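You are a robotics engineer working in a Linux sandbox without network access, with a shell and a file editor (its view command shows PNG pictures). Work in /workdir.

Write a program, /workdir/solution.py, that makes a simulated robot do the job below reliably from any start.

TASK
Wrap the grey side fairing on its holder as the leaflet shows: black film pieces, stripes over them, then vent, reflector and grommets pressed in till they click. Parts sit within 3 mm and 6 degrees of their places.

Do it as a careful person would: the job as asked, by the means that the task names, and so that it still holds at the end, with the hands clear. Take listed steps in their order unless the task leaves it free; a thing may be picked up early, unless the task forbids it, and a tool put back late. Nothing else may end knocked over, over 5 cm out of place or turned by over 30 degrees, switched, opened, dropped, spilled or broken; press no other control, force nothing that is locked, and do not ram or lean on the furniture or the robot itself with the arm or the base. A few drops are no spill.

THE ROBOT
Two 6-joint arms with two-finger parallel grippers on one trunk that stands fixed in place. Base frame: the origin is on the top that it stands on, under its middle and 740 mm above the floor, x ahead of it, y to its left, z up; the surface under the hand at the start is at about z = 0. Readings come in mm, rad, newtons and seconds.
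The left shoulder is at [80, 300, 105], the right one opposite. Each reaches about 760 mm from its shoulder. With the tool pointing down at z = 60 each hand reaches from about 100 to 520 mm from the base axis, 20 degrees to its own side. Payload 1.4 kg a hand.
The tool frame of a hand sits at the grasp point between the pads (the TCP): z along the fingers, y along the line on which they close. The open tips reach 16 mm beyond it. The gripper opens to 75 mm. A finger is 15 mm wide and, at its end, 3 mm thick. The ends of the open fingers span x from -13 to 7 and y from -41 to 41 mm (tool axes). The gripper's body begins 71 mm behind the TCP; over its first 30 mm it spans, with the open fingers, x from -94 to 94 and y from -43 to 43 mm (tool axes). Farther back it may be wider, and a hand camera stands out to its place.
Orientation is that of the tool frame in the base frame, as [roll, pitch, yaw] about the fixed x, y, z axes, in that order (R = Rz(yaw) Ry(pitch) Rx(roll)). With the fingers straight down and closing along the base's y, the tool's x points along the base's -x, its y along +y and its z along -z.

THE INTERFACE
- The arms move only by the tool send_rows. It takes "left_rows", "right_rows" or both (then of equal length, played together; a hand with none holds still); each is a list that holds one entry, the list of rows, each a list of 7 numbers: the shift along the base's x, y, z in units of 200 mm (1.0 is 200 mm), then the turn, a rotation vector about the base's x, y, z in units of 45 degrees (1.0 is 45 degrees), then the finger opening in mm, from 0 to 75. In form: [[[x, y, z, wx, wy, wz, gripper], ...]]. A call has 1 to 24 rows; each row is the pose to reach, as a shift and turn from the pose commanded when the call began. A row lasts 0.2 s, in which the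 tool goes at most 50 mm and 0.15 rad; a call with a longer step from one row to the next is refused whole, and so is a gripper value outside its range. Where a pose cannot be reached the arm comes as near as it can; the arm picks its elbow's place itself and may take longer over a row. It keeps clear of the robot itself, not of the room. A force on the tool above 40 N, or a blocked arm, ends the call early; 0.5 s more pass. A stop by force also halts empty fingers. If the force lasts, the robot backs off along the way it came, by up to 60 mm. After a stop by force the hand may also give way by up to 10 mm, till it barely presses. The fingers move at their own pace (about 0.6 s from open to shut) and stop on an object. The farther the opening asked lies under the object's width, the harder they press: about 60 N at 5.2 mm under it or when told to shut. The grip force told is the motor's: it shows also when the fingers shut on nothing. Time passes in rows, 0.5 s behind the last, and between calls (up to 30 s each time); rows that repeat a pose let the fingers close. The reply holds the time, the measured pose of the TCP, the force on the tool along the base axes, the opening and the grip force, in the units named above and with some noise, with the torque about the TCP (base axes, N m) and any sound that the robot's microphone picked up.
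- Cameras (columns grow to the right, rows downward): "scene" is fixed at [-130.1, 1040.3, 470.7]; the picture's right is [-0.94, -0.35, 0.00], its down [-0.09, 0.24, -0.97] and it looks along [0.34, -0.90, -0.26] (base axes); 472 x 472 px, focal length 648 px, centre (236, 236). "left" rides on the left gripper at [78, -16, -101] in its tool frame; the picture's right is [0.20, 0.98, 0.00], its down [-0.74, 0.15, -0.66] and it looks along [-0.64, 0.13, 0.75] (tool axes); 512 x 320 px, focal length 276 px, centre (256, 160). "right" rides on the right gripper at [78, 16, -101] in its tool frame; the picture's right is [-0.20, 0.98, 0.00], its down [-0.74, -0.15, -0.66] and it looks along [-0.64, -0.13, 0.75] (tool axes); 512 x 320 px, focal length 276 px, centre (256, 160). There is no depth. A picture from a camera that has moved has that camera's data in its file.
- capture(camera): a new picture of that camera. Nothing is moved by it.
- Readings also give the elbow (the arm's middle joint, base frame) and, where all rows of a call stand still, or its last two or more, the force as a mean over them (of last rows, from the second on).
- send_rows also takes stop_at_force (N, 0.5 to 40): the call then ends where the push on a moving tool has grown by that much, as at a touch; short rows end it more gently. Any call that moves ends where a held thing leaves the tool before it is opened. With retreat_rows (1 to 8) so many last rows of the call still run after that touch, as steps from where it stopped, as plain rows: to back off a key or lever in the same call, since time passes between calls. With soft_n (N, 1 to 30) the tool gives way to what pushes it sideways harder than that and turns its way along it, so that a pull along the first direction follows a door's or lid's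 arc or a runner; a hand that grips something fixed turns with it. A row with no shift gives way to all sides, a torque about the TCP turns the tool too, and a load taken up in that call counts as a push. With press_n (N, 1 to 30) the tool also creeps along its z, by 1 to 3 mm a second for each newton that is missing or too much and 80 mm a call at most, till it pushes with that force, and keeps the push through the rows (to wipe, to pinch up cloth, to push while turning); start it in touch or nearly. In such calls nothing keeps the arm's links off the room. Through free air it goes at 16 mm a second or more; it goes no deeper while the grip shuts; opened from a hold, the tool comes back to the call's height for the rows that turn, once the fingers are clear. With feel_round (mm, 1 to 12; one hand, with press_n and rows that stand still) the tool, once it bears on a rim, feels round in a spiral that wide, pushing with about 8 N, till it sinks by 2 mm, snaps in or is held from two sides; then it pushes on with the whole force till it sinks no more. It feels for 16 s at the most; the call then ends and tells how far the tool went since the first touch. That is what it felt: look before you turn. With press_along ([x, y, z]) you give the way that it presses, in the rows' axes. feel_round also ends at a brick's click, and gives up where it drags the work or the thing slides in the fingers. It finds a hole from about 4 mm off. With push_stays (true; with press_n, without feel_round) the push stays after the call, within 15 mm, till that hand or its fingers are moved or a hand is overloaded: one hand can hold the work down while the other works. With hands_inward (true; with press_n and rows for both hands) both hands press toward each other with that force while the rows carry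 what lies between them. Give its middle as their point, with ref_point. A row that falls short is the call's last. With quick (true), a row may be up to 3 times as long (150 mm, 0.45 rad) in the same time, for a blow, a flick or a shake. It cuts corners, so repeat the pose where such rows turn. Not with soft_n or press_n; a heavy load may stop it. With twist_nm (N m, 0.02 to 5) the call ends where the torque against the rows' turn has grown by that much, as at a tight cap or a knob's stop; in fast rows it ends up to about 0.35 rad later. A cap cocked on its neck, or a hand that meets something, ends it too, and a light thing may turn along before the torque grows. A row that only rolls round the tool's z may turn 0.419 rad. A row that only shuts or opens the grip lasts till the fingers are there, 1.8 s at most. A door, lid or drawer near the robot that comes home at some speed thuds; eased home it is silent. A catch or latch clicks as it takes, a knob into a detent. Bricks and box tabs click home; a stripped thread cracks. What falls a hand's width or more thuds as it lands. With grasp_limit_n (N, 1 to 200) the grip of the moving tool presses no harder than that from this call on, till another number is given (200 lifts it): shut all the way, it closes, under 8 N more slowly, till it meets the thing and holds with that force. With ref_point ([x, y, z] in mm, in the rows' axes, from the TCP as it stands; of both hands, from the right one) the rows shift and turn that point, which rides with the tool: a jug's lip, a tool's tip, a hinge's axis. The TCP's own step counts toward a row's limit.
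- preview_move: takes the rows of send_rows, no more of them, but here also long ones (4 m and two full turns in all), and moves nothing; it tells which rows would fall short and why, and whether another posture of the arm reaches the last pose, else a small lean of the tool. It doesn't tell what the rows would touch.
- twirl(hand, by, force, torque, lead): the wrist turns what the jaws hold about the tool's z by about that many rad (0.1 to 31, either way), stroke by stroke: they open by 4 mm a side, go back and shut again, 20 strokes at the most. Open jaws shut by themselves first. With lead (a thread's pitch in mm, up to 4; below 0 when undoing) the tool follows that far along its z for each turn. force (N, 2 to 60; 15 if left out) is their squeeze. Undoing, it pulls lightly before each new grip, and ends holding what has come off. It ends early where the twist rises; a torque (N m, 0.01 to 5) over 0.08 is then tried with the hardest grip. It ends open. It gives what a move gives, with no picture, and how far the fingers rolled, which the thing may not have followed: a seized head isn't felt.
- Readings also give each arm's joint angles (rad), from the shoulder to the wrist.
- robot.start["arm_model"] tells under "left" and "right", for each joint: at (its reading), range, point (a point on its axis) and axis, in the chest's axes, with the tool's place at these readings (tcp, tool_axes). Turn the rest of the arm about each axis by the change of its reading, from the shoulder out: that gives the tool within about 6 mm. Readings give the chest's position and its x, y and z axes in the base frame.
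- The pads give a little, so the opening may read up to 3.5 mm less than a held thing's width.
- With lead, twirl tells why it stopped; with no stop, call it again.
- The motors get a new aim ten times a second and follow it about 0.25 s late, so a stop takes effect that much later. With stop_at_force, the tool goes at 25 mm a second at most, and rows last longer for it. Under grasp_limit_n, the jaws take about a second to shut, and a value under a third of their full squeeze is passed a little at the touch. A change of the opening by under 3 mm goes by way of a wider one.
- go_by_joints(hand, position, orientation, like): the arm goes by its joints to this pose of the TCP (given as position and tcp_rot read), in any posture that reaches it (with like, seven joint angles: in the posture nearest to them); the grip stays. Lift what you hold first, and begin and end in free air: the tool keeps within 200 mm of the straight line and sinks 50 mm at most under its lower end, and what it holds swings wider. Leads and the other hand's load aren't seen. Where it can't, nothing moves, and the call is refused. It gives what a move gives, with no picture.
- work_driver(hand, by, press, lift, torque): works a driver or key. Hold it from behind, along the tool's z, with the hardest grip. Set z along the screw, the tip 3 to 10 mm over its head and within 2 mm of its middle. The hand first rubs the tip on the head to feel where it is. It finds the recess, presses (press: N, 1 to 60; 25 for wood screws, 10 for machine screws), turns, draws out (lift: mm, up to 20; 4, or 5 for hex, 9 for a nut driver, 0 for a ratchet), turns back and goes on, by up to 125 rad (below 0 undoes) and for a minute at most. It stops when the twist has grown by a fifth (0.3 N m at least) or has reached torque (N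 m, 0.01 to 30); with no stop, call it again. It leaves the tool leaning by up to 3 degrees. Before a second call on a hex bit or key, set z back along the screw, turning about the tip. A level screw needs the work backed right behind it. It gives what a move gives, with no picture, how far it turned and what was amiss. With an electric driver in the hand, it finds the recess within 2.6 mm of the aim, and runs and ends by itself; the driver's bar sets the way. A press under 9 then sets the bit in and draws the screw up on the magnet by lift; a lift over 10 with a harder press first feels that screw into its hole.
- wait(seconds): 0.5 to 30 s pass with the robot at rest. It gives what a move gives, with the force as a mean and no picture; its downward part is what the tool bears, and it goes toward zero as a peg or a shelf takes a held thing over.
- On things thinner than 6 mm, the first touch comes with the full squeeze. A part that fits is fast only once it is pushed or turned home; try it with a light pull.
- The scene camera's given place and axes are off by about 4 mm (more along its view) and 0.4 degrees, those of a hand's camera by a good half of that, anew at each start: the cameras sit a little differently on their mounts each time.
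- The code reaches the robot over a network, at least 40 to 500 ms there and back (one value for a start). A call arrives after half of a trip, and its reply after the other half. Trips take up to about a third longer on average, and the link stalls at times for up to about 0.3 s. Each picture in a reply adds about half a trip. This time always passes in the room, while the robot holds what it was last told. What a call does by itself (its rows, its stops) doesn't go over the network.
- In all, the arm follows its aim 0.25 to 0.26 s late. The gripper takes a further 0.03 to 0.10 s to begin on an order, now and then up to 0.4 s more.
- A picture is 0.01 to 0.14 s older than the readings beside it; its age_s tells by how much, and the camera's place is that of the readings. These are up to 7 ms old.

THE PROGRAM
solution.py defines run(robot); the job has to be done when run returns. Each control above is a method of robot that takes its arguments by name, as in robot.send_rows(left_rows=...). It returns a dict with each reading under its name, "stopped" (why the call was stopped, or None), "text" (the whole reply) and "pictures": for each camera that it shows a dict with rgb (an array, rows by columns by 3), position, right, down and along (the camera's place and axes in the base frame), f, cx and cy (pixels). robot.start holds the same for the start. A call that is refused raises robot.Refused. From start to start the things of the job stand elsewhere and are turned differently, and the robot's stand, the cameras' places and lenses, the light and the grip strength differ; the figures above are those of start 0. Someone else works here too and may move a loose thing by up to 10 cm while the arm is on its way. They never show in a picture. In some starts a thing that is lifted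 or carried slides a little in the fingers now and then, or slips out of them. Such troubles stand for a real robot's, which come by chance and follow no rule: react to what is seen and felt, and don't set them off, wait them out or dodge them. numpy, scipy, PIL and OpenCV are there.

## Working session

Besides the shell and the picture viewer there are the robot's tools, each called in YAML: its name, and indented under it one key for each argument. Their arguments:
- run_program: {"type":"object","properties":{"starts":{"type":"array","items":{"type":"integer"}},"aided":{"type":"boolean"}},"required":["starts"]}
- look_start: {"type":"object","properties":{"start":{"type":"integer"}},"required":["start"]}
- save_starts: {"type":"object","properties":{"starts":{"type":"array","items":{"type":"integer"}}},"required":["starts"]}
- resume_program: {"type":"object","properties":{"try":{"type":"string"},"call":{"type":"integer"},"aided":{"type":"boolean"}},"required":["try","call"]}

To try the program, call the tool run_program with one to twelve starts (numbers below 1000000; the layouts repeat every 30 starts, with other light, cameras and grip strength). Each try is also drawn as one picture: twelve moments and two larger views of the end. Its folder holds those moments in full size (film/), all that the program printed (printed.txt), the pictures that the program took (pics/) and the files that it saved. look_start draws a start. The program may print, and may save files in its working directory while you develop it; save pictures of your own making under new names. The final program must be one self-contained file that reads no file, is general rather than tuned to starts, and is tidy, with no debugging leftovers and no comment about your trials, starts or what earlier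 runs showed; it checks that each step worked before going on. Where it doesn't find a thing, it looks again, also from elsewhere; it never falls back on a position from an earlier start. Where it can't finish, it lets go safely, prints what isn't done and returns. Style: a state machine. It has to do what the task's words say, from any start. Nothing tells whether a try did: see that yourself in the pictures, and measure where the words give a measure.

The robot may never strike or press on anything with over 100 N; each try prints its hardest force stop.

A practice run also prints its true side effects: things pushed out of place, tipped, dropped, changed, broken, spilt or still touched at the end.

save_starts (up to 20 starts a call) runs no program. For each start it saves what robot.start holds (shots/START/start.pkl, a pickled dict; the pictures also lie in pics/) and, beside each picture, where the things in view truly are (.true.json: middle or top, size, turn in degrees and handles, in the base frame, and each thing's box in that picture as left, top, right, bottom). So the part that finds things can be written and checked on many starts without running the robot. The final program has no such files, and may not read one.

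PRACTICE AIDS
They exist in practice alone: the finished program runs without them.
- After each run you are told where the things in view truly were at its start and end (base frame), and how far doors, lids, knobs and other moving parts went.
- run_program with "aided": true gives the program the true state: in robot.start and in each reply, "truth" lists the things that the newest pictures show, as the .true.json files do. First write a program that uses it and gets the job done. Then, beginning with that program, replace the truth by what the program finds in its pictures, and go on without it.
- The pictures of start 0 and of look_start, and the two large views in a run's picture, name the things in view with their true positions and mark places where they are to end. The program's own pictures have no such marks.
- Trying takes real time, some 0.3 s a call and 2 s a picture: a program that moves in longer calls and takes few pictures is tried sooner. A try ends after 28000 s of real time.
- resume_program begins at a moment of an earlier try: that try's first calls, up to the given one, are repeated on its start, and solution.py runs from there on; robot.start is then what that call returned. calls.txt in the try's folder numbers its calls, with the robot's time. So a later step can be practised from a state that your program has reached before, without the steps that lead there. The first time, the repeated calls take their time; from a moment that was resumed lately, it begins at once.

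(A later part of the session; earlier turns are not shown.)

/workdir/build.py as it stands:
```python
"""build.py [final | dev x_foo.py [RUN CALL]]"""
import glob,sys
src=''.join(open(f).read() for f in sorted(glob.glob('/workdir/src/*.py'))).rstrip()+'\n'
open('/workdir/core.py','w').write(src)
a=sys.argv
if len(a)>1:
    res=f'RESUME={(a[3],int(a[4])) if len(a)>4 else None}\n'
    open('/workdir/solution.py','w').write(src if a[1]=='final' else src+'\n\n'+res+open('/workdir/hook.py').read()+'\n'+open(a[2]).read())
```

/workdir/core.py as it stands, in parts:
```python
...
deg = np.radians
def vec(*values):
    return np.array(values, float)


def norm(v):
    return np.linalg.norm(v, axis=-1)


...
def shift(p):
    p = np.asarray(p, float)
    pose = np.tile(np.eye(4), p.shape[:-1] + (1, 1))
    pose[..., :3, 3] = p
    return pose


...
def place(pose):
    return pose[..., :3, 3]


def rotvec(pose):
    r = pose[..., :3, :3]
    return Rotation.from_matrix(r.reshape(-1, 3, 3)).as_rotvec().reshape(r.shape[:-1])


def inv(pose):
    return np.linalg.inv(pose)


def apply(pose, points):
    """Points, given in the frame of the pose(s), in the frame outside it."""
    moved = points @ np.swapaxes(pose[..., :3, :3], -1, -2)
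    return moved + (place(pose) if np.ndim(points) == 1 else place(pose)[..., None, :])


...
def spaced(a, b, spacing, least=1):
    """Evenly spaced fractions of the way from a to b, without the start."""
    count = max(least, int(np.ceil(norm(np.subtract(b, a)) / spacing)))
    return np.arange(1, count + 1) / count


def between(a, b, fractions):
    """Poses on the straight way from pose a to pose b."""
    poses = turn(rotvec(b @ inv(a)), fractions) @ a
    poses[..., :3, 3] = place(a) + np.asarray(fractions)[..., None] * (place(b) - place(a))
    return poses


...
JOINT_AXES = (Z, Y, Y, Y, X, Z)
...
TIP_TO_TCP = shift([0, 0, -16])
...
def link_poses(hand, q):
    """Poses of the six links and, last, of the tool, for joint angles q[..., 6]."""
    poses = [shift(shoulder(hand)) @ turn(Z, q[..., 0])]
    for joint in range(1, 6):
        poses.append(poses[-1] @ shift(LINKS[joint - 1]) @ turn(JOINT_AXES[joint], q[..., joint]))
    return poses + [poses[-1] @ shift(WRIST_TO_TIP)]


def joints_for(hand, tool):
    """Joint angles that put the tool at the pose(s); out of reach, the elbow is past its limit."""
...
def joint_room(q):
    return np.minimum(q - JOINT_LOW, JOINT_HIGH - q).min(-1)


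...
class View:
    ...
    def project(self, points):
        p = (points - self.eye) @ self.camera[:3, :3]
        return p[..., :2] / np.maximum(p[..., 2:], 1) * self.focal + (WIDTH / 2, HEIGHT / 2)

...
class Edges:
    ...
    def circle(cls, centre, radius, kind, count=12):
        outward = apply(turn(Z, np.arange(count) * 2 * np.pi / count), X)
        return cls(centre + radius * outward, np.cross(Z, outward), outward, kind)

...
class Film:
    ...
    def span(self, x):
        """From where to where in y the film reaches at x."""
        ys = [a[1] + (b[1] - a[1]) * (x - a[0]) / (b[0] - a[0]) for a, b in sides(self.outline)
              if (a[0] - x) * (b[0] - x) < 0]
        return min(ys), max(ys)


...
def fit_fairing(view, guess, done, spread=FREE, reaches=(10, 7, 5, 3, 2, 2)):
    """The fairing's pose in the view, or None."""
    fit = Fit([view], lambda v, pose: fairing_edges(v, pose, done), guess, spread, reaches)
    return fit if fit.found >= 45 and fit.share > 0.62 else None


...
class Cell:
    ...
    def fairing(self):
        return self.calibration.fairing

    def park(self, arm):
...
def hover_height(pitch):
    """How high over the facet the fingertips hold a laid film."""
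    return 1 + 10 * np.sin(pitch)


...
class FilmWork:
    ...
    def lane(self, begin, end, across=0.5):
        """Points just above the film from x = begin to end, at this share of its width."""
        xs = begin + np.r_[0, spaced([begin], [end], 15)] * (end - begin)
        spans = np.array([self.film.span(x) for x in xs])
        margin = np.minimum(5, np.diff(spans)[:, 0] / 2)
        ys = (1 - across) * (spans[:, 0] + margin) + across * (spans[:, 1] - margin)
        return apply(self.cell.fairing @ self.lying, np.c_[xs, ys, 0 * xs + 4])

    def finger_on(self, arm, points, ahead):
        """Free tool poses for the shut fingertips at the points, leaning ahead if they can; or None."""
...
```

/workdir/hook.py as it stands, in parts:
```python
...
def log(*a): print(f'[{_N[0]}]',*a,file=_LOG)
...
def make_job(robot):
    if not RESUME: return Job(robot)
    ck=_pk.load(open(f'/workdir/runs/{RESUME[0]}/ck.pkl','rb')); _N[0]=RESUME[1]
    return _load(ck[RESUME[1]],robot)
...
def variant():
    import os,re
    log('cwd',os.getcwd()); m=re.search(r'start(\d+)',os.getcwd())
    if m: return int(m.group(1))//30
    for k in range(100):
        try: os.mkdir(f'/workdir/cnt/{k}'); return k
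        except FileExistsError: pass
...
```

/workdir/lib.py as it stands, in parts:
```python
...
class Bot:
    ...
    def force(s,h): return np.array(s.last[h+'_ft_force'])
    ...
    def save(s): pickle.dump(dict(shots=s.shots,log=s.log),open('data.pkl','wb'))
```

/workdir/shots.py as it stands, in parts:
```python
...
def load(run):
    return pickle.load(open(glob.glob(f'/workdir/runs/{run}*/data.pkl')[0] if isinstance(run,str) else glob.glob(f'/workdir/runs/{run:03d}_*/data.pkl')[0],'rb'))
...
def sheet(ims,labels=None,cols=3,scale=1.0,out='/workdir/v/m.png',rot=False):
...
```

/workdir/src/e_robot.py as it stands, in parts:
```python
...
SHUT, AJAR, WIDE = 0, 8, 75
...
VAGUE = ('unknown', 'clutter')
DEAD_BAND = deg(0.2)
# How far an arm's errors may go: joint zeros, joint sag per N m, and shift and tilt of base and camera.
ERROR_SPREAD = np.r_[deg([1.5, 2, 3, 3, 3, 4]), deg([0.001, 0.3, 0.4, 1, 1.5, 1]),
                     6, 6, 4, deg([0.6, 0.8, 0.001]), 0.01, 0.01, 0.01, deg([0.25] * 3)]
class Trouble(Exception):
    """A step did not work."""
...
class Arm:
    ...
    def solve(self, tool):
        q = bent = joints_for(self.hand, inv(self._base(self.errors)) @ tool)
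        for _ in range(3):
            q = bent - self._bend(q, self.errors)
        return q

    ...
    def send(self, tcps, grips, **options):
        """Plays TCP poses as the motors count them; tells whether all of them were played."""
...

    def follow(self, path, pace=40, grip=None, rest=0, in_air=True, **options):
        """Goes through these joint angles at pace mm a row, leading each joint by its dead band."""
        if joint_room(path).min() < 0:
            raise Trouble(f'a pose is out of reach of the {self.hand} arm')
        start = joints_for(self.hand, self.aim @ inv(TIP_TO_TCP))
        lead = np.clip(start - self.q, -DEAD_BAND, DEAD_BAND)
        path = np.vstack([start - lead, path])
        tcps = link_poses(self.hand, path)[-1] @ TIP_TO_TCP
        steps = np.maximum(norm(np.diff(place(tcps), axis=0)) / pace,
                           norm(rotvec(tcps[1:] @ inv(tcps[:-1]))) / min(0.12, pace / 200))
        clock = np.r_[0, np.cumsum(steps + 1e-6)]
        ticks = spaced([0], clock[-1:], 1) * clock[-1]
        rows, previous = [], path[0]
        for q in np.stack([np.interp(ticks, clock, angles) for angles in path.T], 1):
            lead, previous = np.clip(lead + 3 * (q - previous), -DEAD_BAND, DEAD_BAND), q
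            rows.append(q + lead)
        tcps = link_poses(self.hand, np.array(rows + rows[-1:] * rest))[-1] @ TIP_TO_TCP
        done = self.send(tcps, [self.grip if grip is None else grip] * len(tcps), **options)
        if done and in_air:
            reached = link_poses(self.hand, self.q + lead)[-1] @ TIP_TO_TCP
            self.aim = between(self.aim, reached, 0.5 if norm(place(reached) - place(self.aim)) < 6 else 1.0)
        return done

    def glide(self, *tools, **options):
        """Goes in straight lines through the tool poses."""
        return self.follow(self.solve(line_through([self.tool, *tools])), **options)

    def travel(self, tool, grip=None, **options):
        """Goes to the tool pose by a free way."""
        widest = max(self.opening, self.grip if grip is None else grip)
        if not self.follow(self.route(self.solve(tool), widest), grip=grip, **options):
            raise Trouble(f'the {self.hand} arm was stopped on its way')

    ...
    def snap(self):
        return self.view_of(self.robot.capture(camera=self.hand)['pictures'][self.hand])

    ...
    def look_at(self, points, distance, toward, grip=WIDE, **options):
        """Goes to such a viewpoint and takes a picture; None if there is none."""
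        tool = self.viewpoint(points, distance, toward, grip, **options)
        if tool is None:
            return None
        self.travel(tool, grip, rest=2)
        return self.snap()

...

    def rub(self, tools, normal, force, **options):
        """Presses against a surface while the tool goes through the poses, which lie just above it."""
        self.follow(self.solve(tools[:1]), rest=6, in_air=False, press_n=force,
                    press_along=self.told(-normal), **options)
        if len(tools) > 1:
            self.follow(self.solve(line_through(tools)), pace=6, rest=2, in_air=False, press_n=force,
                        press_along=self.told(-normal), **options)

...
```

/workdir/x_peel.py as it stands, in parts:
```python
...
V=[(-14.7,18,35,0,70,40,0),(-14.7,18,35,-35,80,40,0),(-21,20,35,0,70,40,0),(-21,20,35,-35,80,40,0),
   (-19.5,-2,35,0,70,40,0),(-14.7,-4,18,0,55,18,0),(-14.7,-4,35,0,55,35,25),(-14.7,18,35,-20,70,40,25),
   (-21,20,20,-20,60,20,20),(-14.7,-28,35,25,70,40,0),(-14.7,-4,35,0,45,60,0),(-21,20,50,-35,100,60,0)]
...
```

```bash
cd /workdir; rm -rf cnt; mkdir cnt; python3 - <<'E'
import re
s=open('src/e_robot.py').read()
old=s[s.index("    def follow(self"):s.index("    def glide(self")]
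new='''    def play(self, path, grip=None, in_air=True, **options):
        """Goes through these joint angles, a row for each, leading each joint by its dead band."""
        if joint_room(path).min() < 0:
            raise Trouble(f'a pose is out of reach of the {self.hand} arm')
        lead, previous = self._lead()
        rows = []
        for q in path:
            lead, previous = np.clip(lead + 3 * (q - previous), -DEAD_BAND, DEAD_BAND), q
            rows.append(q + lead)
        tcps = link_poses(self.hand, np.array(rows))[-1] @ TIP_TO_TCP
        done = self.send(tcps, [self.grip if grip is None else grip] * len(tcps), **options)
        if done and in_air:
            reached = link_poses(self.hand, self.q + lead)[-1] @ TIP_TO_TCP
            self.aim = between(self.aim, reached, 0.5 if norm(place(reached) - place(self.aim)) < 6 else 1.0)
        return done

    def _lead(self):
        """How far the command leads the joints now, and where it means them to be."""
        command = joints_for(self.hand, self.aim @ inv(TIP_TO_TCP))
        lead = np.clip(command - self.q, -DEAD_BAND, DEAD_BAND)
        return lead, command - lead

    def follow(self, path, pace=40, rest=0, **options):
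        """Goes through these joint angles at pace mm a row, and rests for some rows."""
        path = np.vstack([self._lead()[1], path])
        tcps = link_poses(self.hand, path)[-1] @ TIP_TO_TCP
        steps = np.maximum(norm(np.diff(place(tcps), axis=0)) / pace,
                           norm(rotvec(tcps[1:] @ inv(tcps[:-1]))) / min(0.12, pace / 200))
        clock = np.r_[0, np.cumsum(steps + 1e-6)]
        ticks = np.r_[spaced([0], clock[-1:], 1), np.ones(rest)] * clock[-1]
        return self.play(np.stack([np.interp(ticks, clock, angles) for angles in path.T], 1), **options)

'''
s=s.replace(old,new)
s=s.replace("DEAD_BAND = deg(0.2)\n","DEAD_BAND = deg(0.2)\nSTIFFNESS = vec(80, 80, 80, 10, 10, 10)\n")
s=s.replace('''    def rub(self''','''    def give(self, q, force):
        """How far the command must lie beyond the joint angles for the fingertips to exert the force."""
        links = self.links(q)
        levers = [np.cross(link[..., :3, :3] @ axis, place(links[-1]) - place(link))
                  for link, axis in zip(links, JOINT_AXES)]
        return np.stack(levers, -1).swapaxes(-1, -2) @ force / 1000 / STIFFNESS

    def rub(self''')
open('src/e_robot.py','w').write(s)
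E
cat > x_stick.py <<'E'
@dev
def run(robot):
    job=make_job(robot); w=job.state.__self__; c=job.cell; k=variant(); F,hold=[(6,2),(3,2),(12,4),(6,1)][k%4]; log('variant',k,F,hold)
    film=w.film; arm=w.helper; facet=c.fairing@w.lying; n=facet[:3,2]
    x0=film.hold[0]+60
    pts=w.lane(x0,x0)[:1]-4*n
    tools=w.finger_on(arm,pts,facet[:3,0])
    arm.travel(shift(16*n)@tools[0],SHUT); arm.glide(shift(7*n)@tools[0],pace=8,rest=2)
    qt=arm.solve(shift(2*n)@tools[0]); qd=qt+arm.give(qt,-F*n); qu=arm.solve(shift(9*n)@tools[0])
    log('give',np.degrees(qd-qt),place(arm.links(qd)[-1])-place(arm.links(qt)[-1]))
    if hold>1:
        arm.play(np.array([qt]+[qd]*hold),in_air=False)
        log('pressed',apply(inv(facet),place(arm.tool))-apply(inv(facet),pts[0]),arm.force)
        arm.play(np.array([qt,qu,qu]))
    else: arm.play(np.array([qt,qd,qt,qu,qu]))
    log('after',apply(inv(facet),place(arm.tool))-apply(inv(facet),pts[0]),arm.force)
    arm.glide(shift(25*n)@tools[0])
    P=apply(facet,np.array([(x0+dx,y,z) for dx in (-50,0,30) for y in (-15,15) for z in (3,25)]))
    v=arm.look_at(P,170,vec(0.8,-0.45,-0.4)); V=[v]
    h=w.holder; T0=h.tool; hh=hover_height(w.pitch)
    for s in (20,30,40,46,52,58,64,72,84):
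        goal=shift(facet[:3,:3]@(s*vec(0.4,0,0.8))-hh*n)@T0
        h.glide(goal,pace=4,rest=2,in_air=False); V.append(arm.snap())
        log('lift',s,'lag',(place(goal)-place(h.tool)).round(1),h.force)
    out=[]
    for v,(name,kk,o) in zip(V,[r for r in _REC if r[0]=='capture']):
        f=fit_fairing(V[0],c.fairing,c.done); T=(f.pose if f else c.fairing)@w.lying
        im=cv2.resize(o['pictures'][arm.hand]['rgb'],None,fx=2,fy=2,interpolation=cv2.INTER_CUBIC); im=(255*(im/255.)**0.55).astype(np.uint8)
        for dx in range(-40,41,10):
            for y in film.span(x0+dx):
                u=(v.project(apply(T,vec(x0+dx,y,0)))*2).astype(int); cv2.circle(im,tuple(map(int,u)),2,(255,0,0) if dx==0 else (255,255,0),-1)
        out.append(im)
    np.save('ims.npy',np.array(out))
E
python3 build.py dev x_stick.py 017_start3 80
```

```text
(no output)
```

resume_program:
  try: "017_start3"
  call: 80

```text
start 3: the program ran to its end; ended at 188 s after 25 calls; force stops 0; side effects: wp front is still touched; picture: runs/022_start3/film.png
truly, at the start (base frame, mm): long black film piece middle [434.0, -257.0, 70.0], turned 180.0 degrees; teal vinyl stripe middle [402.0, -413.0, 70.0], turned 180.0 degrees; tapered black film piece middle [429.0, 196.0, 70.0], turned 0.0 degrees; red vinyl stripe middle [391.0, 354.0, 70.0], turned 0.0 degrees; pointed black film piece middle [390.0, 277.0, 70.0], turned 0.0 degrees; short black film piece middle [380.0, -337.0, 70.0], turned 180.0 degrees; black vent grille middle [193.0, 224.0, 10.0], turned 10.0 degrees; orange reflector middle [343.0, 241.0, 10.0], turned 175.0 degrees; rubber grommet middle [345.0, 146.0, 9.0], turned 39.0 degrees; rubber grommet middle [547.0, 66.0, 9.0], turned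 -1.0 degrees; rubber grommet middle [481.0, -183.0, 16.0], turned -51.0 degrees; liner block middle [459.0, 270.0, 35.0], turned -90.0 degrees; liner block middle [459.0, -330.0, 35.0], turned -90.0 degrees; orange felt squeegee middle [237.0, -358.0, 5.0], turned -59.0 degrees; stepped side panel middle [394.0, -520.0, 64.0], turned -90.0 degrees; grey side fairing middle [318.0, -41.0, 27.0], turned -90.0 degrees
truly, at the end (base frame, mm): long black film piece middle [272.0, -13.0, 66.0], turned -110.0 degrees; teal vinyl stripe middle [403.0, -413.0, 70.0], turned 179.0 degrees; tapered black film piece middle [429.0, 196.0, 70.0], turned 0.0 degrees; red vinyl stripe middle [391.0, 354.0, 70.0], turned 0.0 degrees; pointed black film piece middle [390.0, 277.0, 70.0], turned 0.0 degrees; short black film piece middle [382.0, -336.0, 70.0], turned 179.0 degrees; black vent grille middle [193.0, 224.0, 10.0], turned 10.0 degrees; orange reflector middle [343.0, 241.0, 10.0], turned 175.0 degrees; rubber grommet middle [345.0, 146.0, 9.0], turned 39.0 degrees; rubber grommet middle [547.0, 66.0, 9.0], turned -1.0 degrees; rubber grommet middle [481.0, -183.0, 16.0], turned -51.0 degrees; grey side fairing middle [317.0, -41.0, 28.0], turned -90.0 degrees; fittings board middle [481.0, -31.0, 8.0], turned -95.0 degrees; orange felt squeegee middle [237.0, -358.0, 5.0], turned -59.0 degrees; liner block middle [461.0, -329.0, 35.0], turned -91.0 degrees; liner block middle [459.0, 270.0, 35.0], turned -90.0 degrees
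```

```bash
cd /workdir; cat runs/022_start3/log.txt | cut -c1-200; python3 -c "
import numpy as np
from shots import sheet
I=np.load('runs/022_start3/ims.npy'); print(I.shape)
sheet([i[::-1,::-1] for i in I[[0,2,4,6,8,9]]],[0,30,46,58,72,84],cols=2,scale=0.75)"
```

```text
[80] cwd /workdir/runs/022_start3
[80] variant 0 6 2
[82] give [ 0.45  1.5   1.05  1.07 -1.85  0.45] [  0.62  15.82 -16.91]
[83] pressed [ 3.03 -1.15  1.85] [-1.8 -0.4  4.8]
[84] after [2.33 0.79 5.93] [ 0.8  1.2 -0.6]
[89] lift 20 lag [-1.8  5.3  7.7] [ 1.6 -1.8 -0.1]
[91] lift 30 lag [-3.   8.4 12.2] [ 0.6 -1.7 -1. ]
[93] lift 40 lag [-0.6  3.5  5.6] [0.6 0.2 0.1]
[95] lift 46 lag [-0.5  3.   7.4] [-0.1  0.6 -1.2]
[97] lift 52 lag [-1.7  4.3  9.8] [ 1.   0.6 -1.8]
[99] lift 58 lag [0.4 3.4 4.7] [ 2.  -0.2 -0.3]
[101] lift 64 lag [-0.3  2.5  6.5] [-0.1 -1.2 -0.2]
[103] lift 72 lag [-0.1  3.4  5.7] [-0.3 -0.7 -0.3]
[105] lift 84 lag [0.5 4.1 4.6] [ 0.5 -0.5 -1. ]
[105]    fit fit_fairing 165/210 [-0.8  -1.43  0.27  1.52  0.17  0.43]
[105]    fit fit_fairing 165/210 [-0.8  -1.43  0.27  1.52  0.17  0.43]
[105]    fit fit_fairing 165/210 [-0.8  -1.43  0.27  1.52  0.17  0.43]
[105]    fit fit_fairing 165/210 [-0.8  -1.43  0.27  1.52  0.17  0.43]
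[105]    fit fit_fairing 165/210 [-0.8  -1.43  0.27  1.52  0.17  0.43]
[105]    fit fit_fairing 165/210 [-0.8  -1.43  0.27  1.52  0.17  0.43]
[105]    fit fit_fairing 165/210 [-0.8  -1.43  0.27  1.52  0.17  0.43]
[105]    fit fit_fairing 165/210 [-0.8  -1.43  0.27  1.52  0.17  0.43]
[105]    fit fit_fairing 165/210 [-0.8  -1.43  0.27  1.52  0.17  0.43]
[105]    fit fit_fairing 165/210 [-0.8  -1.43  0.27  1.52  0.17  0.43]
[105] cpu 1.2978598080000001
(10, 640, 1024, 3)
```

View /workdir/v/m.png

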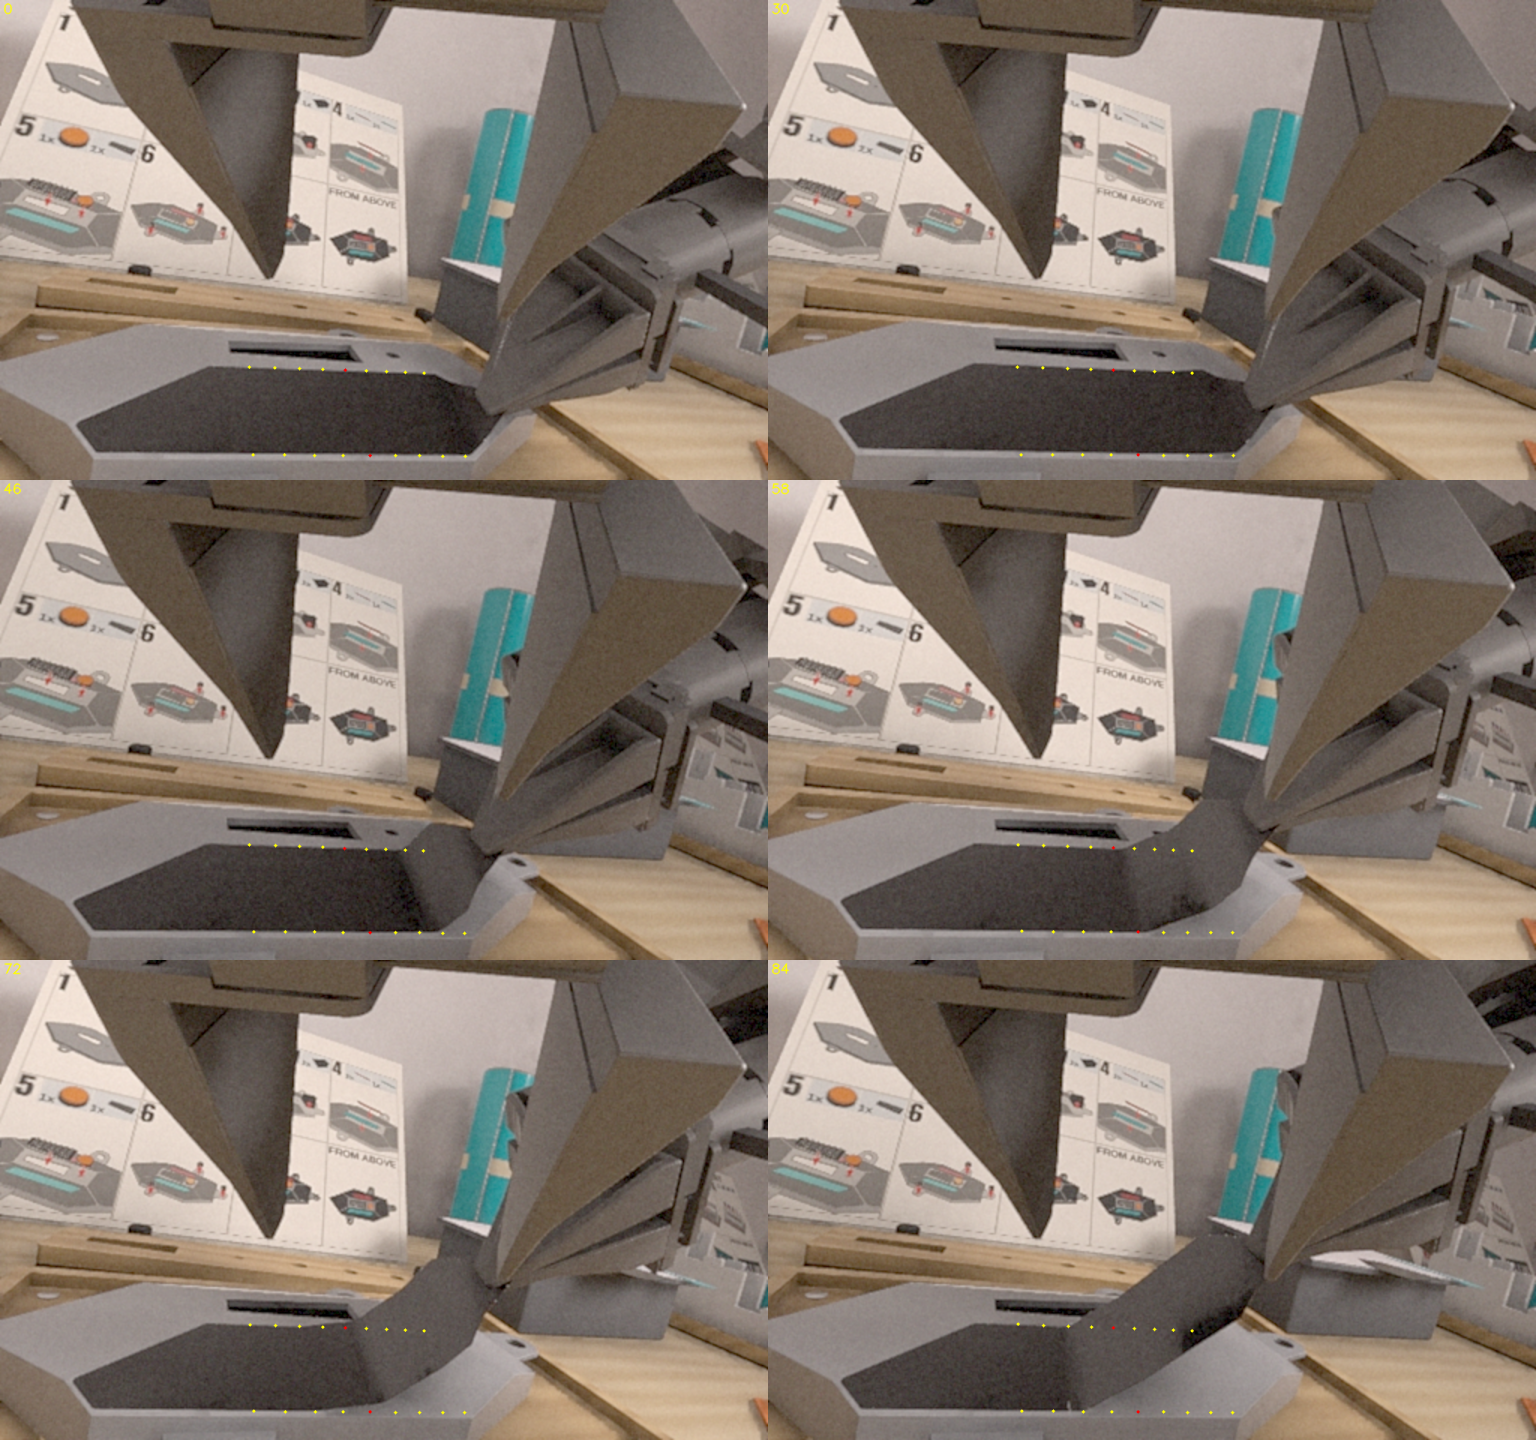

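```bash
cd /workdir; grep measure runs/017_start3/log.txt | head -12 | cut -c1-150; cat > x_stick.py <<'E'
@dev
def run(robot):
    job=make_job(robot); w=job.state.__self__; c=job.cell; k=variant(); F,hold,dist=[(6,2,60),(0,0,60),(6,2,135),(3,2,135),(6,1,135)][k]; log('variant',k,F,hold,dist)
    film=w.film; arm=w.helper; facet=c.fairing@w.lying; n=facet[:3,2]
    x0=film.hold[0]+dist
    pts=w.lane(x0,x0)[:1]-4*n
    tools=w.finger_on(arm,pts,facet[:3,0])
    arm.travel(shift(16*n)@tools[0],SHUT); arm.glide(shift(7*n)@tools[0],pace=8,rest=2)
    qt=arm.solve(shift(2*n)@tools[0]); qd=qt+arm.give(qt,-F*n); qu=arm.solve(shift(9*n)@tools[0])
    if hold>1:
        arm.play(np.array([qt]+[qd]*hold),in_air=False)
        log('pressed',apply(inv(facet),place(arm.tool))-apply(inv(facet),pts[0]),arm.force)
        arm.play(np.array([qt,qu,qu]))
    elif hold: arm.play(np.array([qt,qd,qt,qu,qu]))
    arm.glide(shift(25*n)@tools[0])
    x0=film.hold[0]+60
    P=apply(facet,np.array([(x0+dx,y,z) for dx in (-50,0,30) for y in (-15,15) for z in (3,25)]))
    v=arm.look_at(P,170,vec(0.8,-0.45,-0.4)); V=[v]
    h=w.holder; T0=h.tool; hh=hover_height(w.pitch)
    for s in (20,30,46,58,72,84,100,115,130):
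        goal=shift(facet[:3,:3]@(s*vec(0.4,0,0.8))-hh*n)@T0
        h.glide(goal,pace=4,rest=2,in_air=False); V.append(arm.snap())
        log('lift',s,'lag',(place(goal)-place(h.tool)).round(1),h.force)
    out=[]; f=fit_fairing(V[0],c.fairing,c.done); T=(f.pose if f else c.fairing)@w.lying
    for v,(name,kk,o) in zip(V,[r for r in _REC if r[0]=='capture']):
        im=cv2.resize(o['pictures'][arm.hand]['rgb'],None,fx=2,fy=2,interpolation=cv2.INTER_CUBIC); im=(255*(im/255.)**0.55).astype(np.uint8)
        for dx in range(-40,81,10):
            for y in film.span(x0+dx):
                u=(v.project(apply(T,vec(x0+dx,y,0)))*2).astype(int); cv2.circle(im,tuple(map(int,u)),2,(255,0,0) if dx==0 else (255,255,0),-1)
        out.append(im)
    np.save('ims.npy',np.array(out))
E
python3 build.py dev x_stick.py 017_start3 80; ls cnt
```

```text
[64] measure True [ 9.59 -2.83  0.04] misfit 10.02 holder [12.08 -1.56 10.77]
[66] measure True [ 4.01 -1.64 -0.14] misfit 4.43 holder [5.82 0.3  8.6 ]
[68] measure True [ 4.12 -1.7  -0.06] misfit 4.51 holder [5.77 0.46 9.41]
[70] measure True [ 1.27 -1.24  0.03] misfit 1.81 holder [3.41 0.26 7.09]
[72] measure True [-0.07 -1.49 -0.25] misfit 1.86 holder [1.43 0.59 7.8 ]
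[74] measure True [ 0.11 -1.43 -0.18] misfit 1.69 holder [1.67 0.79 7.09]
[76] measure True [-0.06 -1.53 -0.15] misfit 1.75 holder [1.66 1.09 7.18]
[78] measure True [-0.13 -1.56 -0.16] misfit 1.80 holder [1.76 1.13 7.3 ]
[80] measure True [ 0.05 -1.52 -0.04] misfit 1.59 holder [1.78 1.24 7.26]
[117] measure True [ 0.89 -1.    0.16] misfit 1.51 holder [ 47.27 -18.79  60.58]
[133] measure True [14.56  5.92 -0.22] misfit 15.84 holder [13.52  1.42  9.12]
[135] measure True [ 1.47  1.91 -0.74] misfit 3.25 holder [ 1.75 -2.97  8.63]
```

resume_program:
  try: "017_start3"
  call: 80

```text
start 3: the program ran to its end; ended at 193 s after 25 calls; force stops 0; side effects: wp front is still touched; picture: runs/023_start3/film.png
truly, at the start (base frame, mm): long black film piece middle [434.0, -257.0, 70.0], turned 180.0 degrees; teal vinyl stripe middle [402.0, -413.0, 70.0], turned 180.0 degrees; tapered black film piece middle [429.0, 196.0, 70.0], turned 0.0 degrees; red vinyl stripe middle [391.0, 354.0, 70.0], turned 0.0 degrees; pointed black film piece middle [390.0, 277.0, 70.0], turned 0.0 degrees; short black film piece middle [380.0, -337.0, 70.0], turned 180.0 degrees; black vent grille middle [193.0, 224.0, 10.0], turned 10.0 degrees; orange reflector middle [343.0, 241.0, 10.0], turned 175.0 degrees; rubber grommet middle [345.0, 146.0, 9.0], turned 39.0 degrees; rubber grommet middle [547.0, 66.0, 9.0], turned -1.0 degrees; rubber grommet middle [481.0, -183.0, 16.0], turned -51.0 degrees; liner block middle [459.0, 270.0, 35.0], turned -90.0 degrees; liner block middle [459.0, -330.0, 35.0], turned -90.0 degrees; orange felt squeegee middle [237.0, -358.0, 5.0], turned -59.0 degrees; stepped side panel middle [394.0, -520.0, 64.0],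 turned -90.0 degrees; grey side fairing middle [318.0, -41.0, 27.0], turned -90.0 degrees
truly, at the end (base frame, mm): long black film piece middle [267.0, -10.0, 68.0], turned -105.0 degrees; teal vinyl stripe middle [403.0, -413.0, 70.0], turned 179.0 degrees; tapered black film piece middle [429.0, 196.0, 70.0], turned 0.0 degrees; red vinyl stripe middle [391.0, 354.0, 70.0], turned 0.0 degrees; pointed black film piece middle [390.0, 277.0, 70.0], turned 0.0 degrees; short black film piece middle [382.0, -336.0, 70.0], turned 179.0 degrees; black vent grille middle [193.0, 224.0, 10.0], turned 10.0 degrees; orange reflector middle [343.0, 241.0, 10.0], turned 175.0 degrees; rubber grommet middle [345.0, 146.0, 9.0], turned 39.0 degrees; rubber grommet middle [547.0, 66.0, 9.0], turned -1.0 degrees; rubber grommet middle [481.0, -183.0, 16.0], turned -51.0 degrees; grey side fairing middle [318.0, -41.0, 27.0], turned -90.0 degrees; fittings board middle [481.0, -31.0, 8.0], turned -95.0 degrees; orange felt squeegee middle [237.0, -358.0, 5.0], turned -59.0 degrees; liner block middle [461.0, -329.0, 35.0], turned -91.0 degrees; liner block middle [459.0, 270.0, 35.0], turned -90.0 degrees
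```

```bash
cd /workdir; cat runs/023_start3/log.txt | cut -c1-200; python3 -c "
import numpy as np
from shots import sheet
I=np.load('runs/023_start3/ims.npy'); print(I.shape)
sheet([i[::-1,::-1] for i in I[[2,3,4,5,7,9]]],[30,46,58,72,100,130],cols=3,scale=0.5)"
```

```text
[80] cwd /workdir/runs/023_start3
[80] variant 0 6 2 60
[83] pressed [ 2.41 -1.36  1.88] [-1.9 -1.2  6.1]
[89] lift 20 lag [-2.   4.5  7.8] [ 2.  -0.8  0. ]
[91] lift 30 lag [-3.4  8.  12.5] [ 0.9 -3.3 -0.2]
[93] lift 46 lag [-1.2  3.5  8.5] [ 0.6  0.5 -0.8]
[95] lift 58 lag [-1.9  5.3 11. ] [ 1.3  1.  -1.3]
[97] lift 72 lag [1.7 4.1 6.8] [-0.1 -0.2 -0.8]
[99] lift 84 lag [2.2 3.9 6.6] [0.  0.5 0.2]
[101] lift 100 lag [-0.7  7.7 15. ] [ 2.1 -0.6 -2.4]
[103] lift 115 lag [-3.5 14.2 24.5] [ 1.8 -2.5 -3.6]
[105] lift 130 lag [-4.5 20.1 33.8] [ 3.1 -4.8 -5.5]
[105]    fit fit_fairing 169/208 [-0.94 -1.64  0.6   1.68  0.16  0.49]
[105] cpu 0.9572384450000001
(10, 640, 1024, 3)
```

View /workdir/v/m.png

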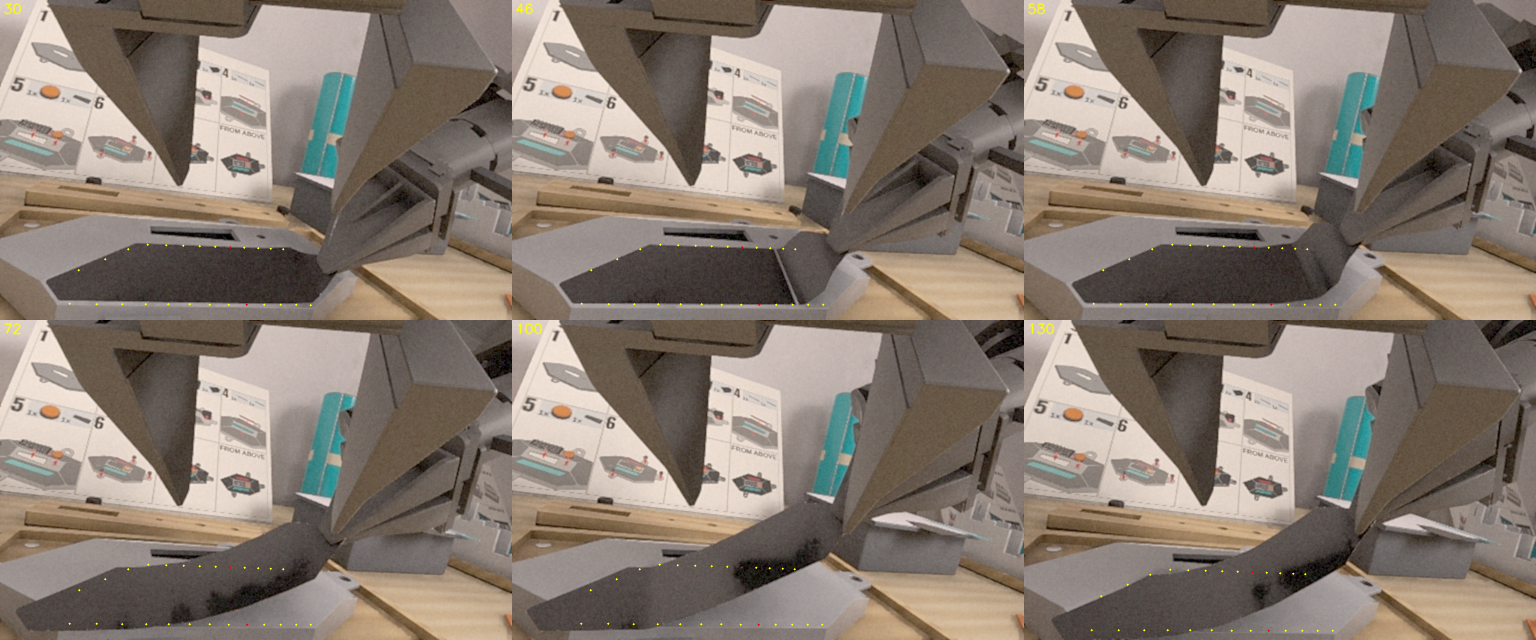

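```bash
cd /workdir; sed -i 's/    if m: return int(m.group(1))\/\/30/    if m and not RESUME: return int(m.group(1))\/\/30/' hook.py; mkdir -p cnt/0; sed -i 's/for s in (20,30,46,58,72,84,100,115,130)/for s in (20,30,40,50,60,72,84)/' x_stick.py; python3 build.py dev x_stick.py 017_start3 80
```

```text
(no output)
```

resume_program:
  try: "017_start3"
  call: 80

```text
start 3: the program ran to its end; ended at 182 s after 19 calls; force stops 0; side effects: wp front is still touched; picture: runs/024_start3/film.png
truly, at the start (base frame, mm): long black film piece middle [434.0, -257.0, 70.0], turned 180.0 degrees; teal vinyl stripe middle [402.0, -413.0, 70.0], turned 180.0 degrees; tapered black film piece middle [429.0, 196.0, 70.0], turned 0.0 degrees; red vinyl stripe middle [391.0, 354.0, 70.0], turned 0.0 degrees; pointed black film piece middle [390.0, 277.0, 70.0], turned 0.0 degrees; short black film piece middle [380.0, -337.0, 70.0], turned 180.0 degrees; black vent grille middle [193.0, 224.0, 10.0], turned 10.0 degrees; orange reflector middle [343.0, 241.0, 10.0], turned 175.0 degrees; rubber grommet middle [345.0, 146.0, 9.0], turned 39.0 degrees; rubber grommet middle [547.0, 66.0, 9.0], turned -1.0 degrees; rubber grommet middle [481.0, -183.0, 16.0], turned -51.0 degrees; liner block middle [459.0, 270.0, 35.0], turned -90.0 degrees; liner block middle [459.0, -330.0, 35.0], turned -90.0 degrees; orange felt squeegee middle [237.0, -358.0, 5.0], turned -59.0 degrees; stepped side panel middle [394.0, -520.0, 64.0], turned -90.0 degrees; grey side fairing middle [318.0, -41.0, 27.0], turned -90.0 degrees
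truly, at the end (base frame, mm): long black film piece middle [272.0, -13.0, 65.0], turned -104.0 degrees; teal vinyl stripe middle [403.0, -413.0, 70.0], turned 179.0 degrees; tapered black film piece middle [429.0, 196.0, 70.0], turned 0.0 degrees; red vinyl stripe middle [391.0, 354.0, 70.0], turned 0.0 degrees; pointed black film piece middle [390.0, 277.0, 70.0], turned 0.0 degrees; short black film piece middle [382.0, -336.0, 70.0], turned 179.0 degrees; black vent grille middle [193.0, 224.0, 10.0], turned 10.0 degrees; orange reflector middle [343.0, 241.0, 10.0], turned 175.0 degrees; rubber grommet middle [345.0, 146.0, 9.0], turned 39.0 degrees; rubber grommet middle [547.0, 66.0, 9.0], turned -1.0 degrees; rubber grommet middle [481.0, -183.0, 16.0], turned -51.0 degrees; grey side fairing middle [317.0, -41.0, 28.0], turned -90.0 degrees; fittings board middle [481.0, -31.0, 8.0], turned -95.0 degrees; orange felt squeegee middle [237.0, -358.0, 5.0], turned -59.0 degrees; liner block middle [461.0, -329.0, 35.0], turned -91.0 degrees; liner block middle [459.0, 270.0, 35.0], turned -90.0 degrees
```

resume_program:
  try: "017_start3"
  call: 80

```text
start 3: the program ran to its end; ended at 184 s after 21 calls; force stops 0; side effects: wp front is still touched; picture: runs/025_start3/film.png
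truly, at the start (base frame, mm): long black film piece middle [434.0, -257.0, 70.0], turned 180.0 degrees; teal vinyl stripe middle [402.0, -413.0, 70.0], turned 180.0 degrees; tapered black film piece middle [429.0, 196.0, 70.0], turned 0.0 degrees; red vinyl stripe middle [391.0, 354.0, 70.0], turned 0.0 degrees; pointed black film piece middle [390.0, 277.0, 70.0], turned 0.0 degrees; short black film piece middle [380.0, -337.0, 70.0], turned 180.0 degrees; black vent grille middle [193.0, 224.0, 10.0], turned 10.0 degrees; orange reflector middle [343.0, 241.0, 10.0], turned 175.0 degrees; rubber grommet middle [345.0, 146.0, 9.0], turned 39.0 degrees; rubber grommet middle [547.0, 66.0, 9.0], turned -1.0 degrees; rubber grommet middle [481.0, -183.0, 16.0], turned -51.0 degrees; liner block middle [459.0, 270.0, 35.0], turned -90.0 degrees; liner block middle [459.0, -330.0, 35.0], turned -90.0 degrees; orange felt squeegee middle [237.0, -358.0, 5.0], turned -59.0 degrees; stepped side panel middle [394.0, -520.0, 64.0], turned -90.0 degrees; grey side fairing middle [318.0, -41.0, 27.0], turned -90.0 degrees
truly, at the end (base frame, mm): long black film piece middle [272.0, -13.0, 65.0], turned -104.0 degrees; teal vinyl stripe middle [403.0, -413.0, 70.0], turned 179.0 degrees; tapered black film piece middle [429.0, 196.0, 70.0], turned 0.0 degrees; red vinyl stripe middle [391.0, 354.0, 70.0], turned 0.0 degrees; pointed black film piece middle [390.0, 277.0, 70.0], turned 0.0 degrees; short black film piece middle [382.0, -336.0, 70.0], turned 179.0 degrees; black vent grille middle [193.0, 224.0, 10.0], turned 10.0 degrees; orange reflector middle [343.0, 241.0, 10.0], turned 175.0 degrees; rubber grommet middle [345.0, 146.0, 9.0], turned 39.0 degrees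; rubber grommet middle [547.0, 66.0, 9.0], turned -1.0 degrees; rubber grommet middle [481.0, -183.0, 16.0], turned -51.0 degrees; grey side fairing middle [317.0, -41.0, 28.0], turned -90.0 degrees; fittings board middle [481.0, -31.0, 8.0], turned -95.0 degrees; orange felt squeegee middle [237.0, -358.0, 5.0], turned -59.0 degrees; liner block middle [461.0, -329.0, 35.0], turned -91.0 degrees; liner block middle [459.0, 270.0, 35.0], turned -90.0 degrees
```

```bash
cd /workdir; cat runs/02[45]_start3/log.txt | cut -c1-200; python3 -c "
import numpy as np
from shots import sheet
I=np.load('runs/024_start3/ims.npy'); J=np.load('runs/025_start3/ims.npy')
sheet([i[::-1,::-1] for i in list(I[[2,4,7]])+list(J[[2,4,7]])],[30,50,84]*2,cols=3,scale=0.5)"
```

```text
[80] cwd /workdir/runs/024_start3
[80] variant 1 0 0 60
[87] lift 20 lag [-1.9  4.6  7.9] [ 1.7 -0.5  0.4]
[89] lift 30 lag [-3.1  7.9 12. ] [ 0.1 -1.5 -0.8]
[91] lift 40 lag [-0.6  4.4  6.7] [ 0.7 -2.3 -1. ]
[93] lift 50 lag [-1.3  4.9  9.9] [ 0.7 -0.1 -1.7]
[95] lift 60 lag [-1.3  4.9 10.1] [ 1.5  0.7 -1. ]
[97] lift 72 lag [0.6 3.4 6.4] [ 1.7 -0.3 -0.4]
[99] lift 84 lag [0.3 3.8 6.7] [ 1.   0.5 -0.7]
[99]    fit fit_fairing 172/208 [-0.53 -1.46  0.62  1.55  0.11  0.44]
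[99] cpu 0.7986419370000001
[80] cwd /workdir/runs/025_start3
[80] variant 2 6 2 135
[83] pressed [2.9  0.13 1.74] [-0.9 -0.4  4.5]
[89] lift 20 lag [-1.8  4.7  7.8] [ 1.9 -1.2 -0.1]
[91] lift 30 lag [-3.   7.9 11.5] [ 0.6 -1.6 -0.4]
[93] lift 40 lag [-0.2  2.7  5.6] [1.4 0.  0.4]
[95] lift 50 lag [-1.4  4.9  9. ] [ 1.6  1.  -1. ]
[97] lift 60 lag [0.1 4.  5.5] [ 0.8 -0.5 -0.2]
[99] lift 72 lag [0.1 4.3 6.7] [0.7 0.5 0.4]
[101] lift 84 lag [0.2 4.3 7. ] [ 0.5  0.5 -0.9]
[101]    fit fit_fairing 164/209 [-1.01 -1.16  0.37  1.6   0.06  0.39]
[101] cpu 0.84867238
```

View /workdir/v/m.png

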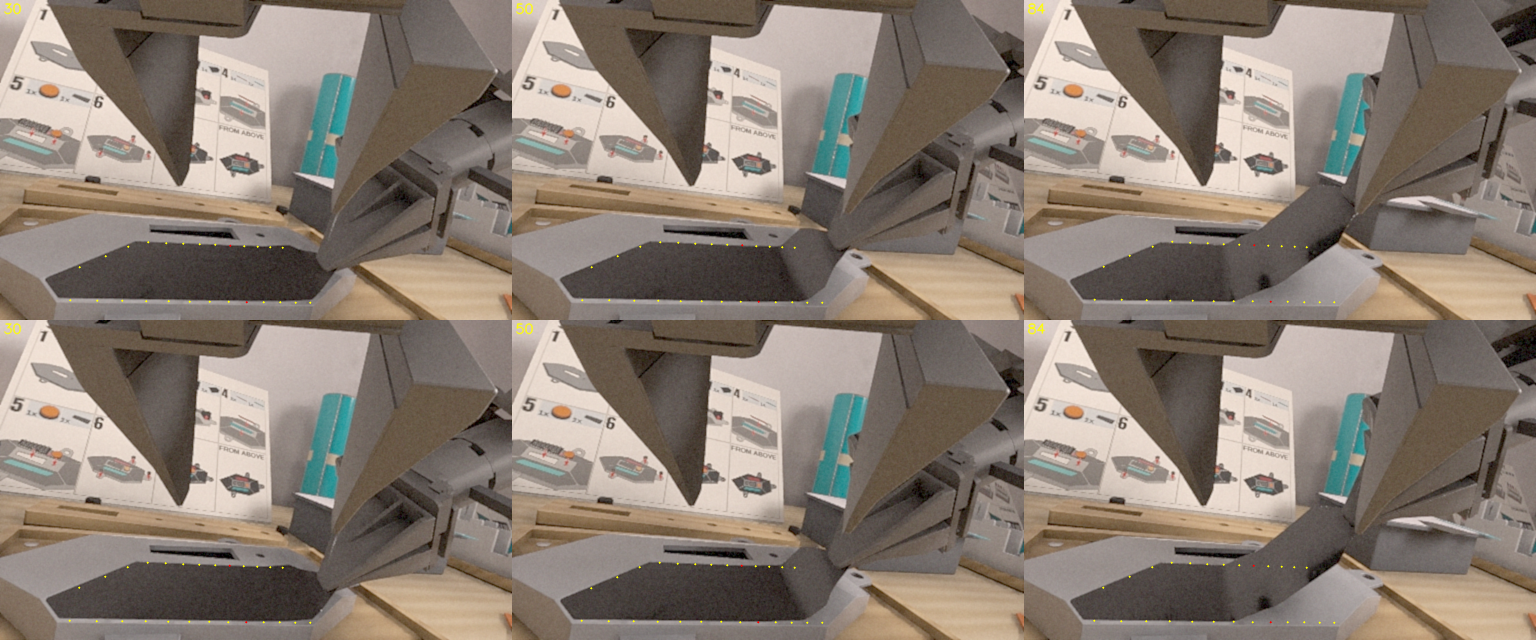

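```bash
cd /workdir; cat > x_stick.py <<'E'
@dev
def run(robot):
    job=make_job(robot); w=job.state.__self__; c=job.cell
    film=w.film; arm=w.helper; h=w.holder; facet=c.fairing@w.lying; n=facet[:3,2]; out=[]
    T0=shift(8*n)@h.tool; h.glide(T0,pace=4,rest=2)
    at=lambda x,z: shift(facet[:3,:3]@vec(x,0,z))@T0
    x0=film.hold[0]+100
    def snap(v=None):
        v=v or arm.snap(); o=[r for r in _REC if r[0]=='capture'][-1][2]
        f=fit_fairing(v,c.fairing,c.done); T=(f.pose if f else c.fairing)@w.lying
        im=cv2.resize(o['pictures'][arm.hand]['rgb'],None,fx=2,fy=2,interpolation=cv2.INTER_CUBIC); im=(255*(im/255.)**0.55).astype(np.uint8)
        for dx in range(-60,41,10):
            for y in film.span(x0+dx):
                u=(v.project(apply(T,vec(x0+dx,y,0)))*2).astype(int); cv2.circle(im,tuple(map(int,u)),2,(255,0,0) if dx==0 else (255,255,0),-1)
        out.append(im); np.save('ims.npy',np.array(out))
    for F,hold in ((0,0),(6,1),(2.5,2),(6,2)):
        pts=w.lane(x0,x0)[:1]-4*n
        if hold:
            tools=w.finger_on(arm,pts,facet[:3,0])
            arm.travel(shift(16*n)@tools[0],SHUT); arm.glide(shift(7*n)@tools[0],pace=8,rest=2)
            qt=arm.solve(shift(2*n)@tools[0]); qd=qt+arm.give(qt,-F*n); qu=arm.solve(shift(9*n)@tools[0])
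            if hold>1:
                arm.play(np.array([qt]+[qd]*hold),in_air=False)
                log('pressed',apply(inv(facet),place(arm.tool))-apply(inv(facet),pts[0]),arm.force)
                arm.play(np.array([qt,qu,qu]))
            else: arm.play(np.array([qt,qd,qt,qu,qu]))
            arm.glide(shift(25*n)@tools[0])
        P=apply(facet,np.array([(x0+dx,y,z) for dx in (-50,0,50) for y in (-15,15) for z in (3,15)]))
        snap(arm.look_at(P,190,vec(0.75,-0.5,-0.4)))
        for x,z in ((0,25),(0,45)):
            h.glide(at(x,z),pace=5,rest=2,in_air=False); snap(); log(F,hold,'lag',(place(at(x,z))-place(h.tool)).round(1),h.force)
        c.park(arm)
        h.glide(at(55,80),at(90,130),at(90,150),pace=8,rest=2); h.glide(at(50,62),at(0,0),pace=8,rest=2)
E
python3 build.py dev x_stick.py 017_start3 62
```

```text
(no output)
```

resume_program:
  try: "017_start3"
  call: 62

```text
start 3: the program ran to its end; ended at 252 s after 55 calls; force stops 0; side effects: wp front is still touched; picture: runs/026_start3/film.png
truly, at the start (base frame, mm): long black film piece middle [434.0, -257.0, 70.0], turned 180.0 degrees; teal vinyl stripe middle [402.0, -413.0, 70.0], turned 180.0 degrees; tapered black film piece middle [429.0, 196.0, 70.0], turned 0.0 degrees; red vinyl stripe middle [391.0, 354.0, 70.0], turned 0.0 degrees; pointed black film piece middle [390.0, 277.0, 70.0], turned 0.0 degrees; short black film piece middle [380.0, -337.0, 70.0], turned 180.0 degrees; black vent grille middle [193.0, 224.0, 10.0], turned 10.0 degrees; orange reflector middle [343.0, 241.0, 10.0], turned 175.0 degrees; rubber grommet middle [345.0, 146.0, 9.0], turned 39.0 degrees; rubber grommet middle [547.0, 66.0, 9.0], turned -1.0 degrees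; rubber grommet middle [481.0, -183.0, 16.0], turned -51.0 degrees; liner block middle [459.0, 270.0, 35.0], turned -90.0 degrees; liner block middle [459.0, -330.0, 35.0], turned -90.0 degrees; orange felt squeegee middle [237.0, -358.0, 5.0], turned -59.0 degrees; stepped side panel middle [394.0, -520.0, 64.0], turned -90.0 degrees; grey side fairing middle [318.0, -41.0, 27.0], turned -90.0 degrees
truly, at the end (base frame, mm): long black film piece middle [284.0, -10.0, 46.0], turned -93.0 degrees; teal vinyl stripe middle [403.0, -413.0, 70.0], turned 179.0 degrees; tapered black film piece middle [429.0, 196.0, 70.0], turned 0.0 degrees; red vinyl stripe middle [391.0, 354.0, 70.0], turned 0.0 degrees; pointed black film piece middle [390.0, 277.0, 70.0], turned 0.0 degrees; short black film piece middle [382.0, -336.0, 70.0], turned 179.0 degrees; black vent grille middle [193.0, 224.0, 10.0], turned 10.0 degrees; orange reflector middle [343.0, 241.0, 10.0], turned 175.0 degrees; rubber grommet middle [345.0, 146.0, 9.0], turned 39.0 degrees; rubber grommet middle [547.0, 66.0, 9.0], turned -1.0 degrees; rubber grommet middle [481.0, -183.0, 16.0], turned -51.0 degrees; grey side fairing middle [317.0, -42.0, 27.0], turned -90.0 degrees; fittings board middle [481.0, -31.0, 8.0], turned -95.0 degrees; liner block middle [459.0, 270.0, 35.0], turned -90.0 degrees; orange felt squeegee middle [237.0, -358.0, 5.0], turned -59.0 degrees; liner block middle [461.0, -329.0, 35.0], turned -91.0 degrees
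```

```bash
cd /workdir; grep -v " fit " runs/026_start3/log.txt | cut -c1-200; python3 -c "
import numpy as np
from shots import sheet
I=np.load('runs/026_start3/ims.npy')
sheet([i[::-1,::-1][250:] for i in I],range(12),cols=3,scale=0.6)"
```

```text
[67] 0 0 lag [0.7 1.8 2.8] [ 0.  -0.4 -0.9]
[69] 0 0 lag [1.6 2.6 2.5] [ 1.6 -0.5 -1.3]
[81] 6 1 lag [1.3 1.1 1.6] [-0.3  0.2 -0.2]
[83] 6 1 lag [0.9 1.6 2.6] [-0.9  0.6 -1.6]
[90] pressed [ 0.75 -1.4   2.48] [-1.3  0.   4.2]
[96] 2.5 2 lag [0.  0.2 0.3] [ 0.1 -0.4 -0.4]
[98] 2.5 2 lag [ 0.5 -0.2  1. ] [-0.5  0.4 -1.2]
[105] pressed [ 2.84 -1.    2.2 ] [-2.4 -0.8  5.6]
[111] 6 2 lag [ 0.2 -0.9 -0.5] [ 0.  -0.4 -1.2]
[113] 6 2 lag [ 0.5 -0.4 -0.7] [ 0.1  0.3 -0.4]
[117] cpu 3.110135719
```

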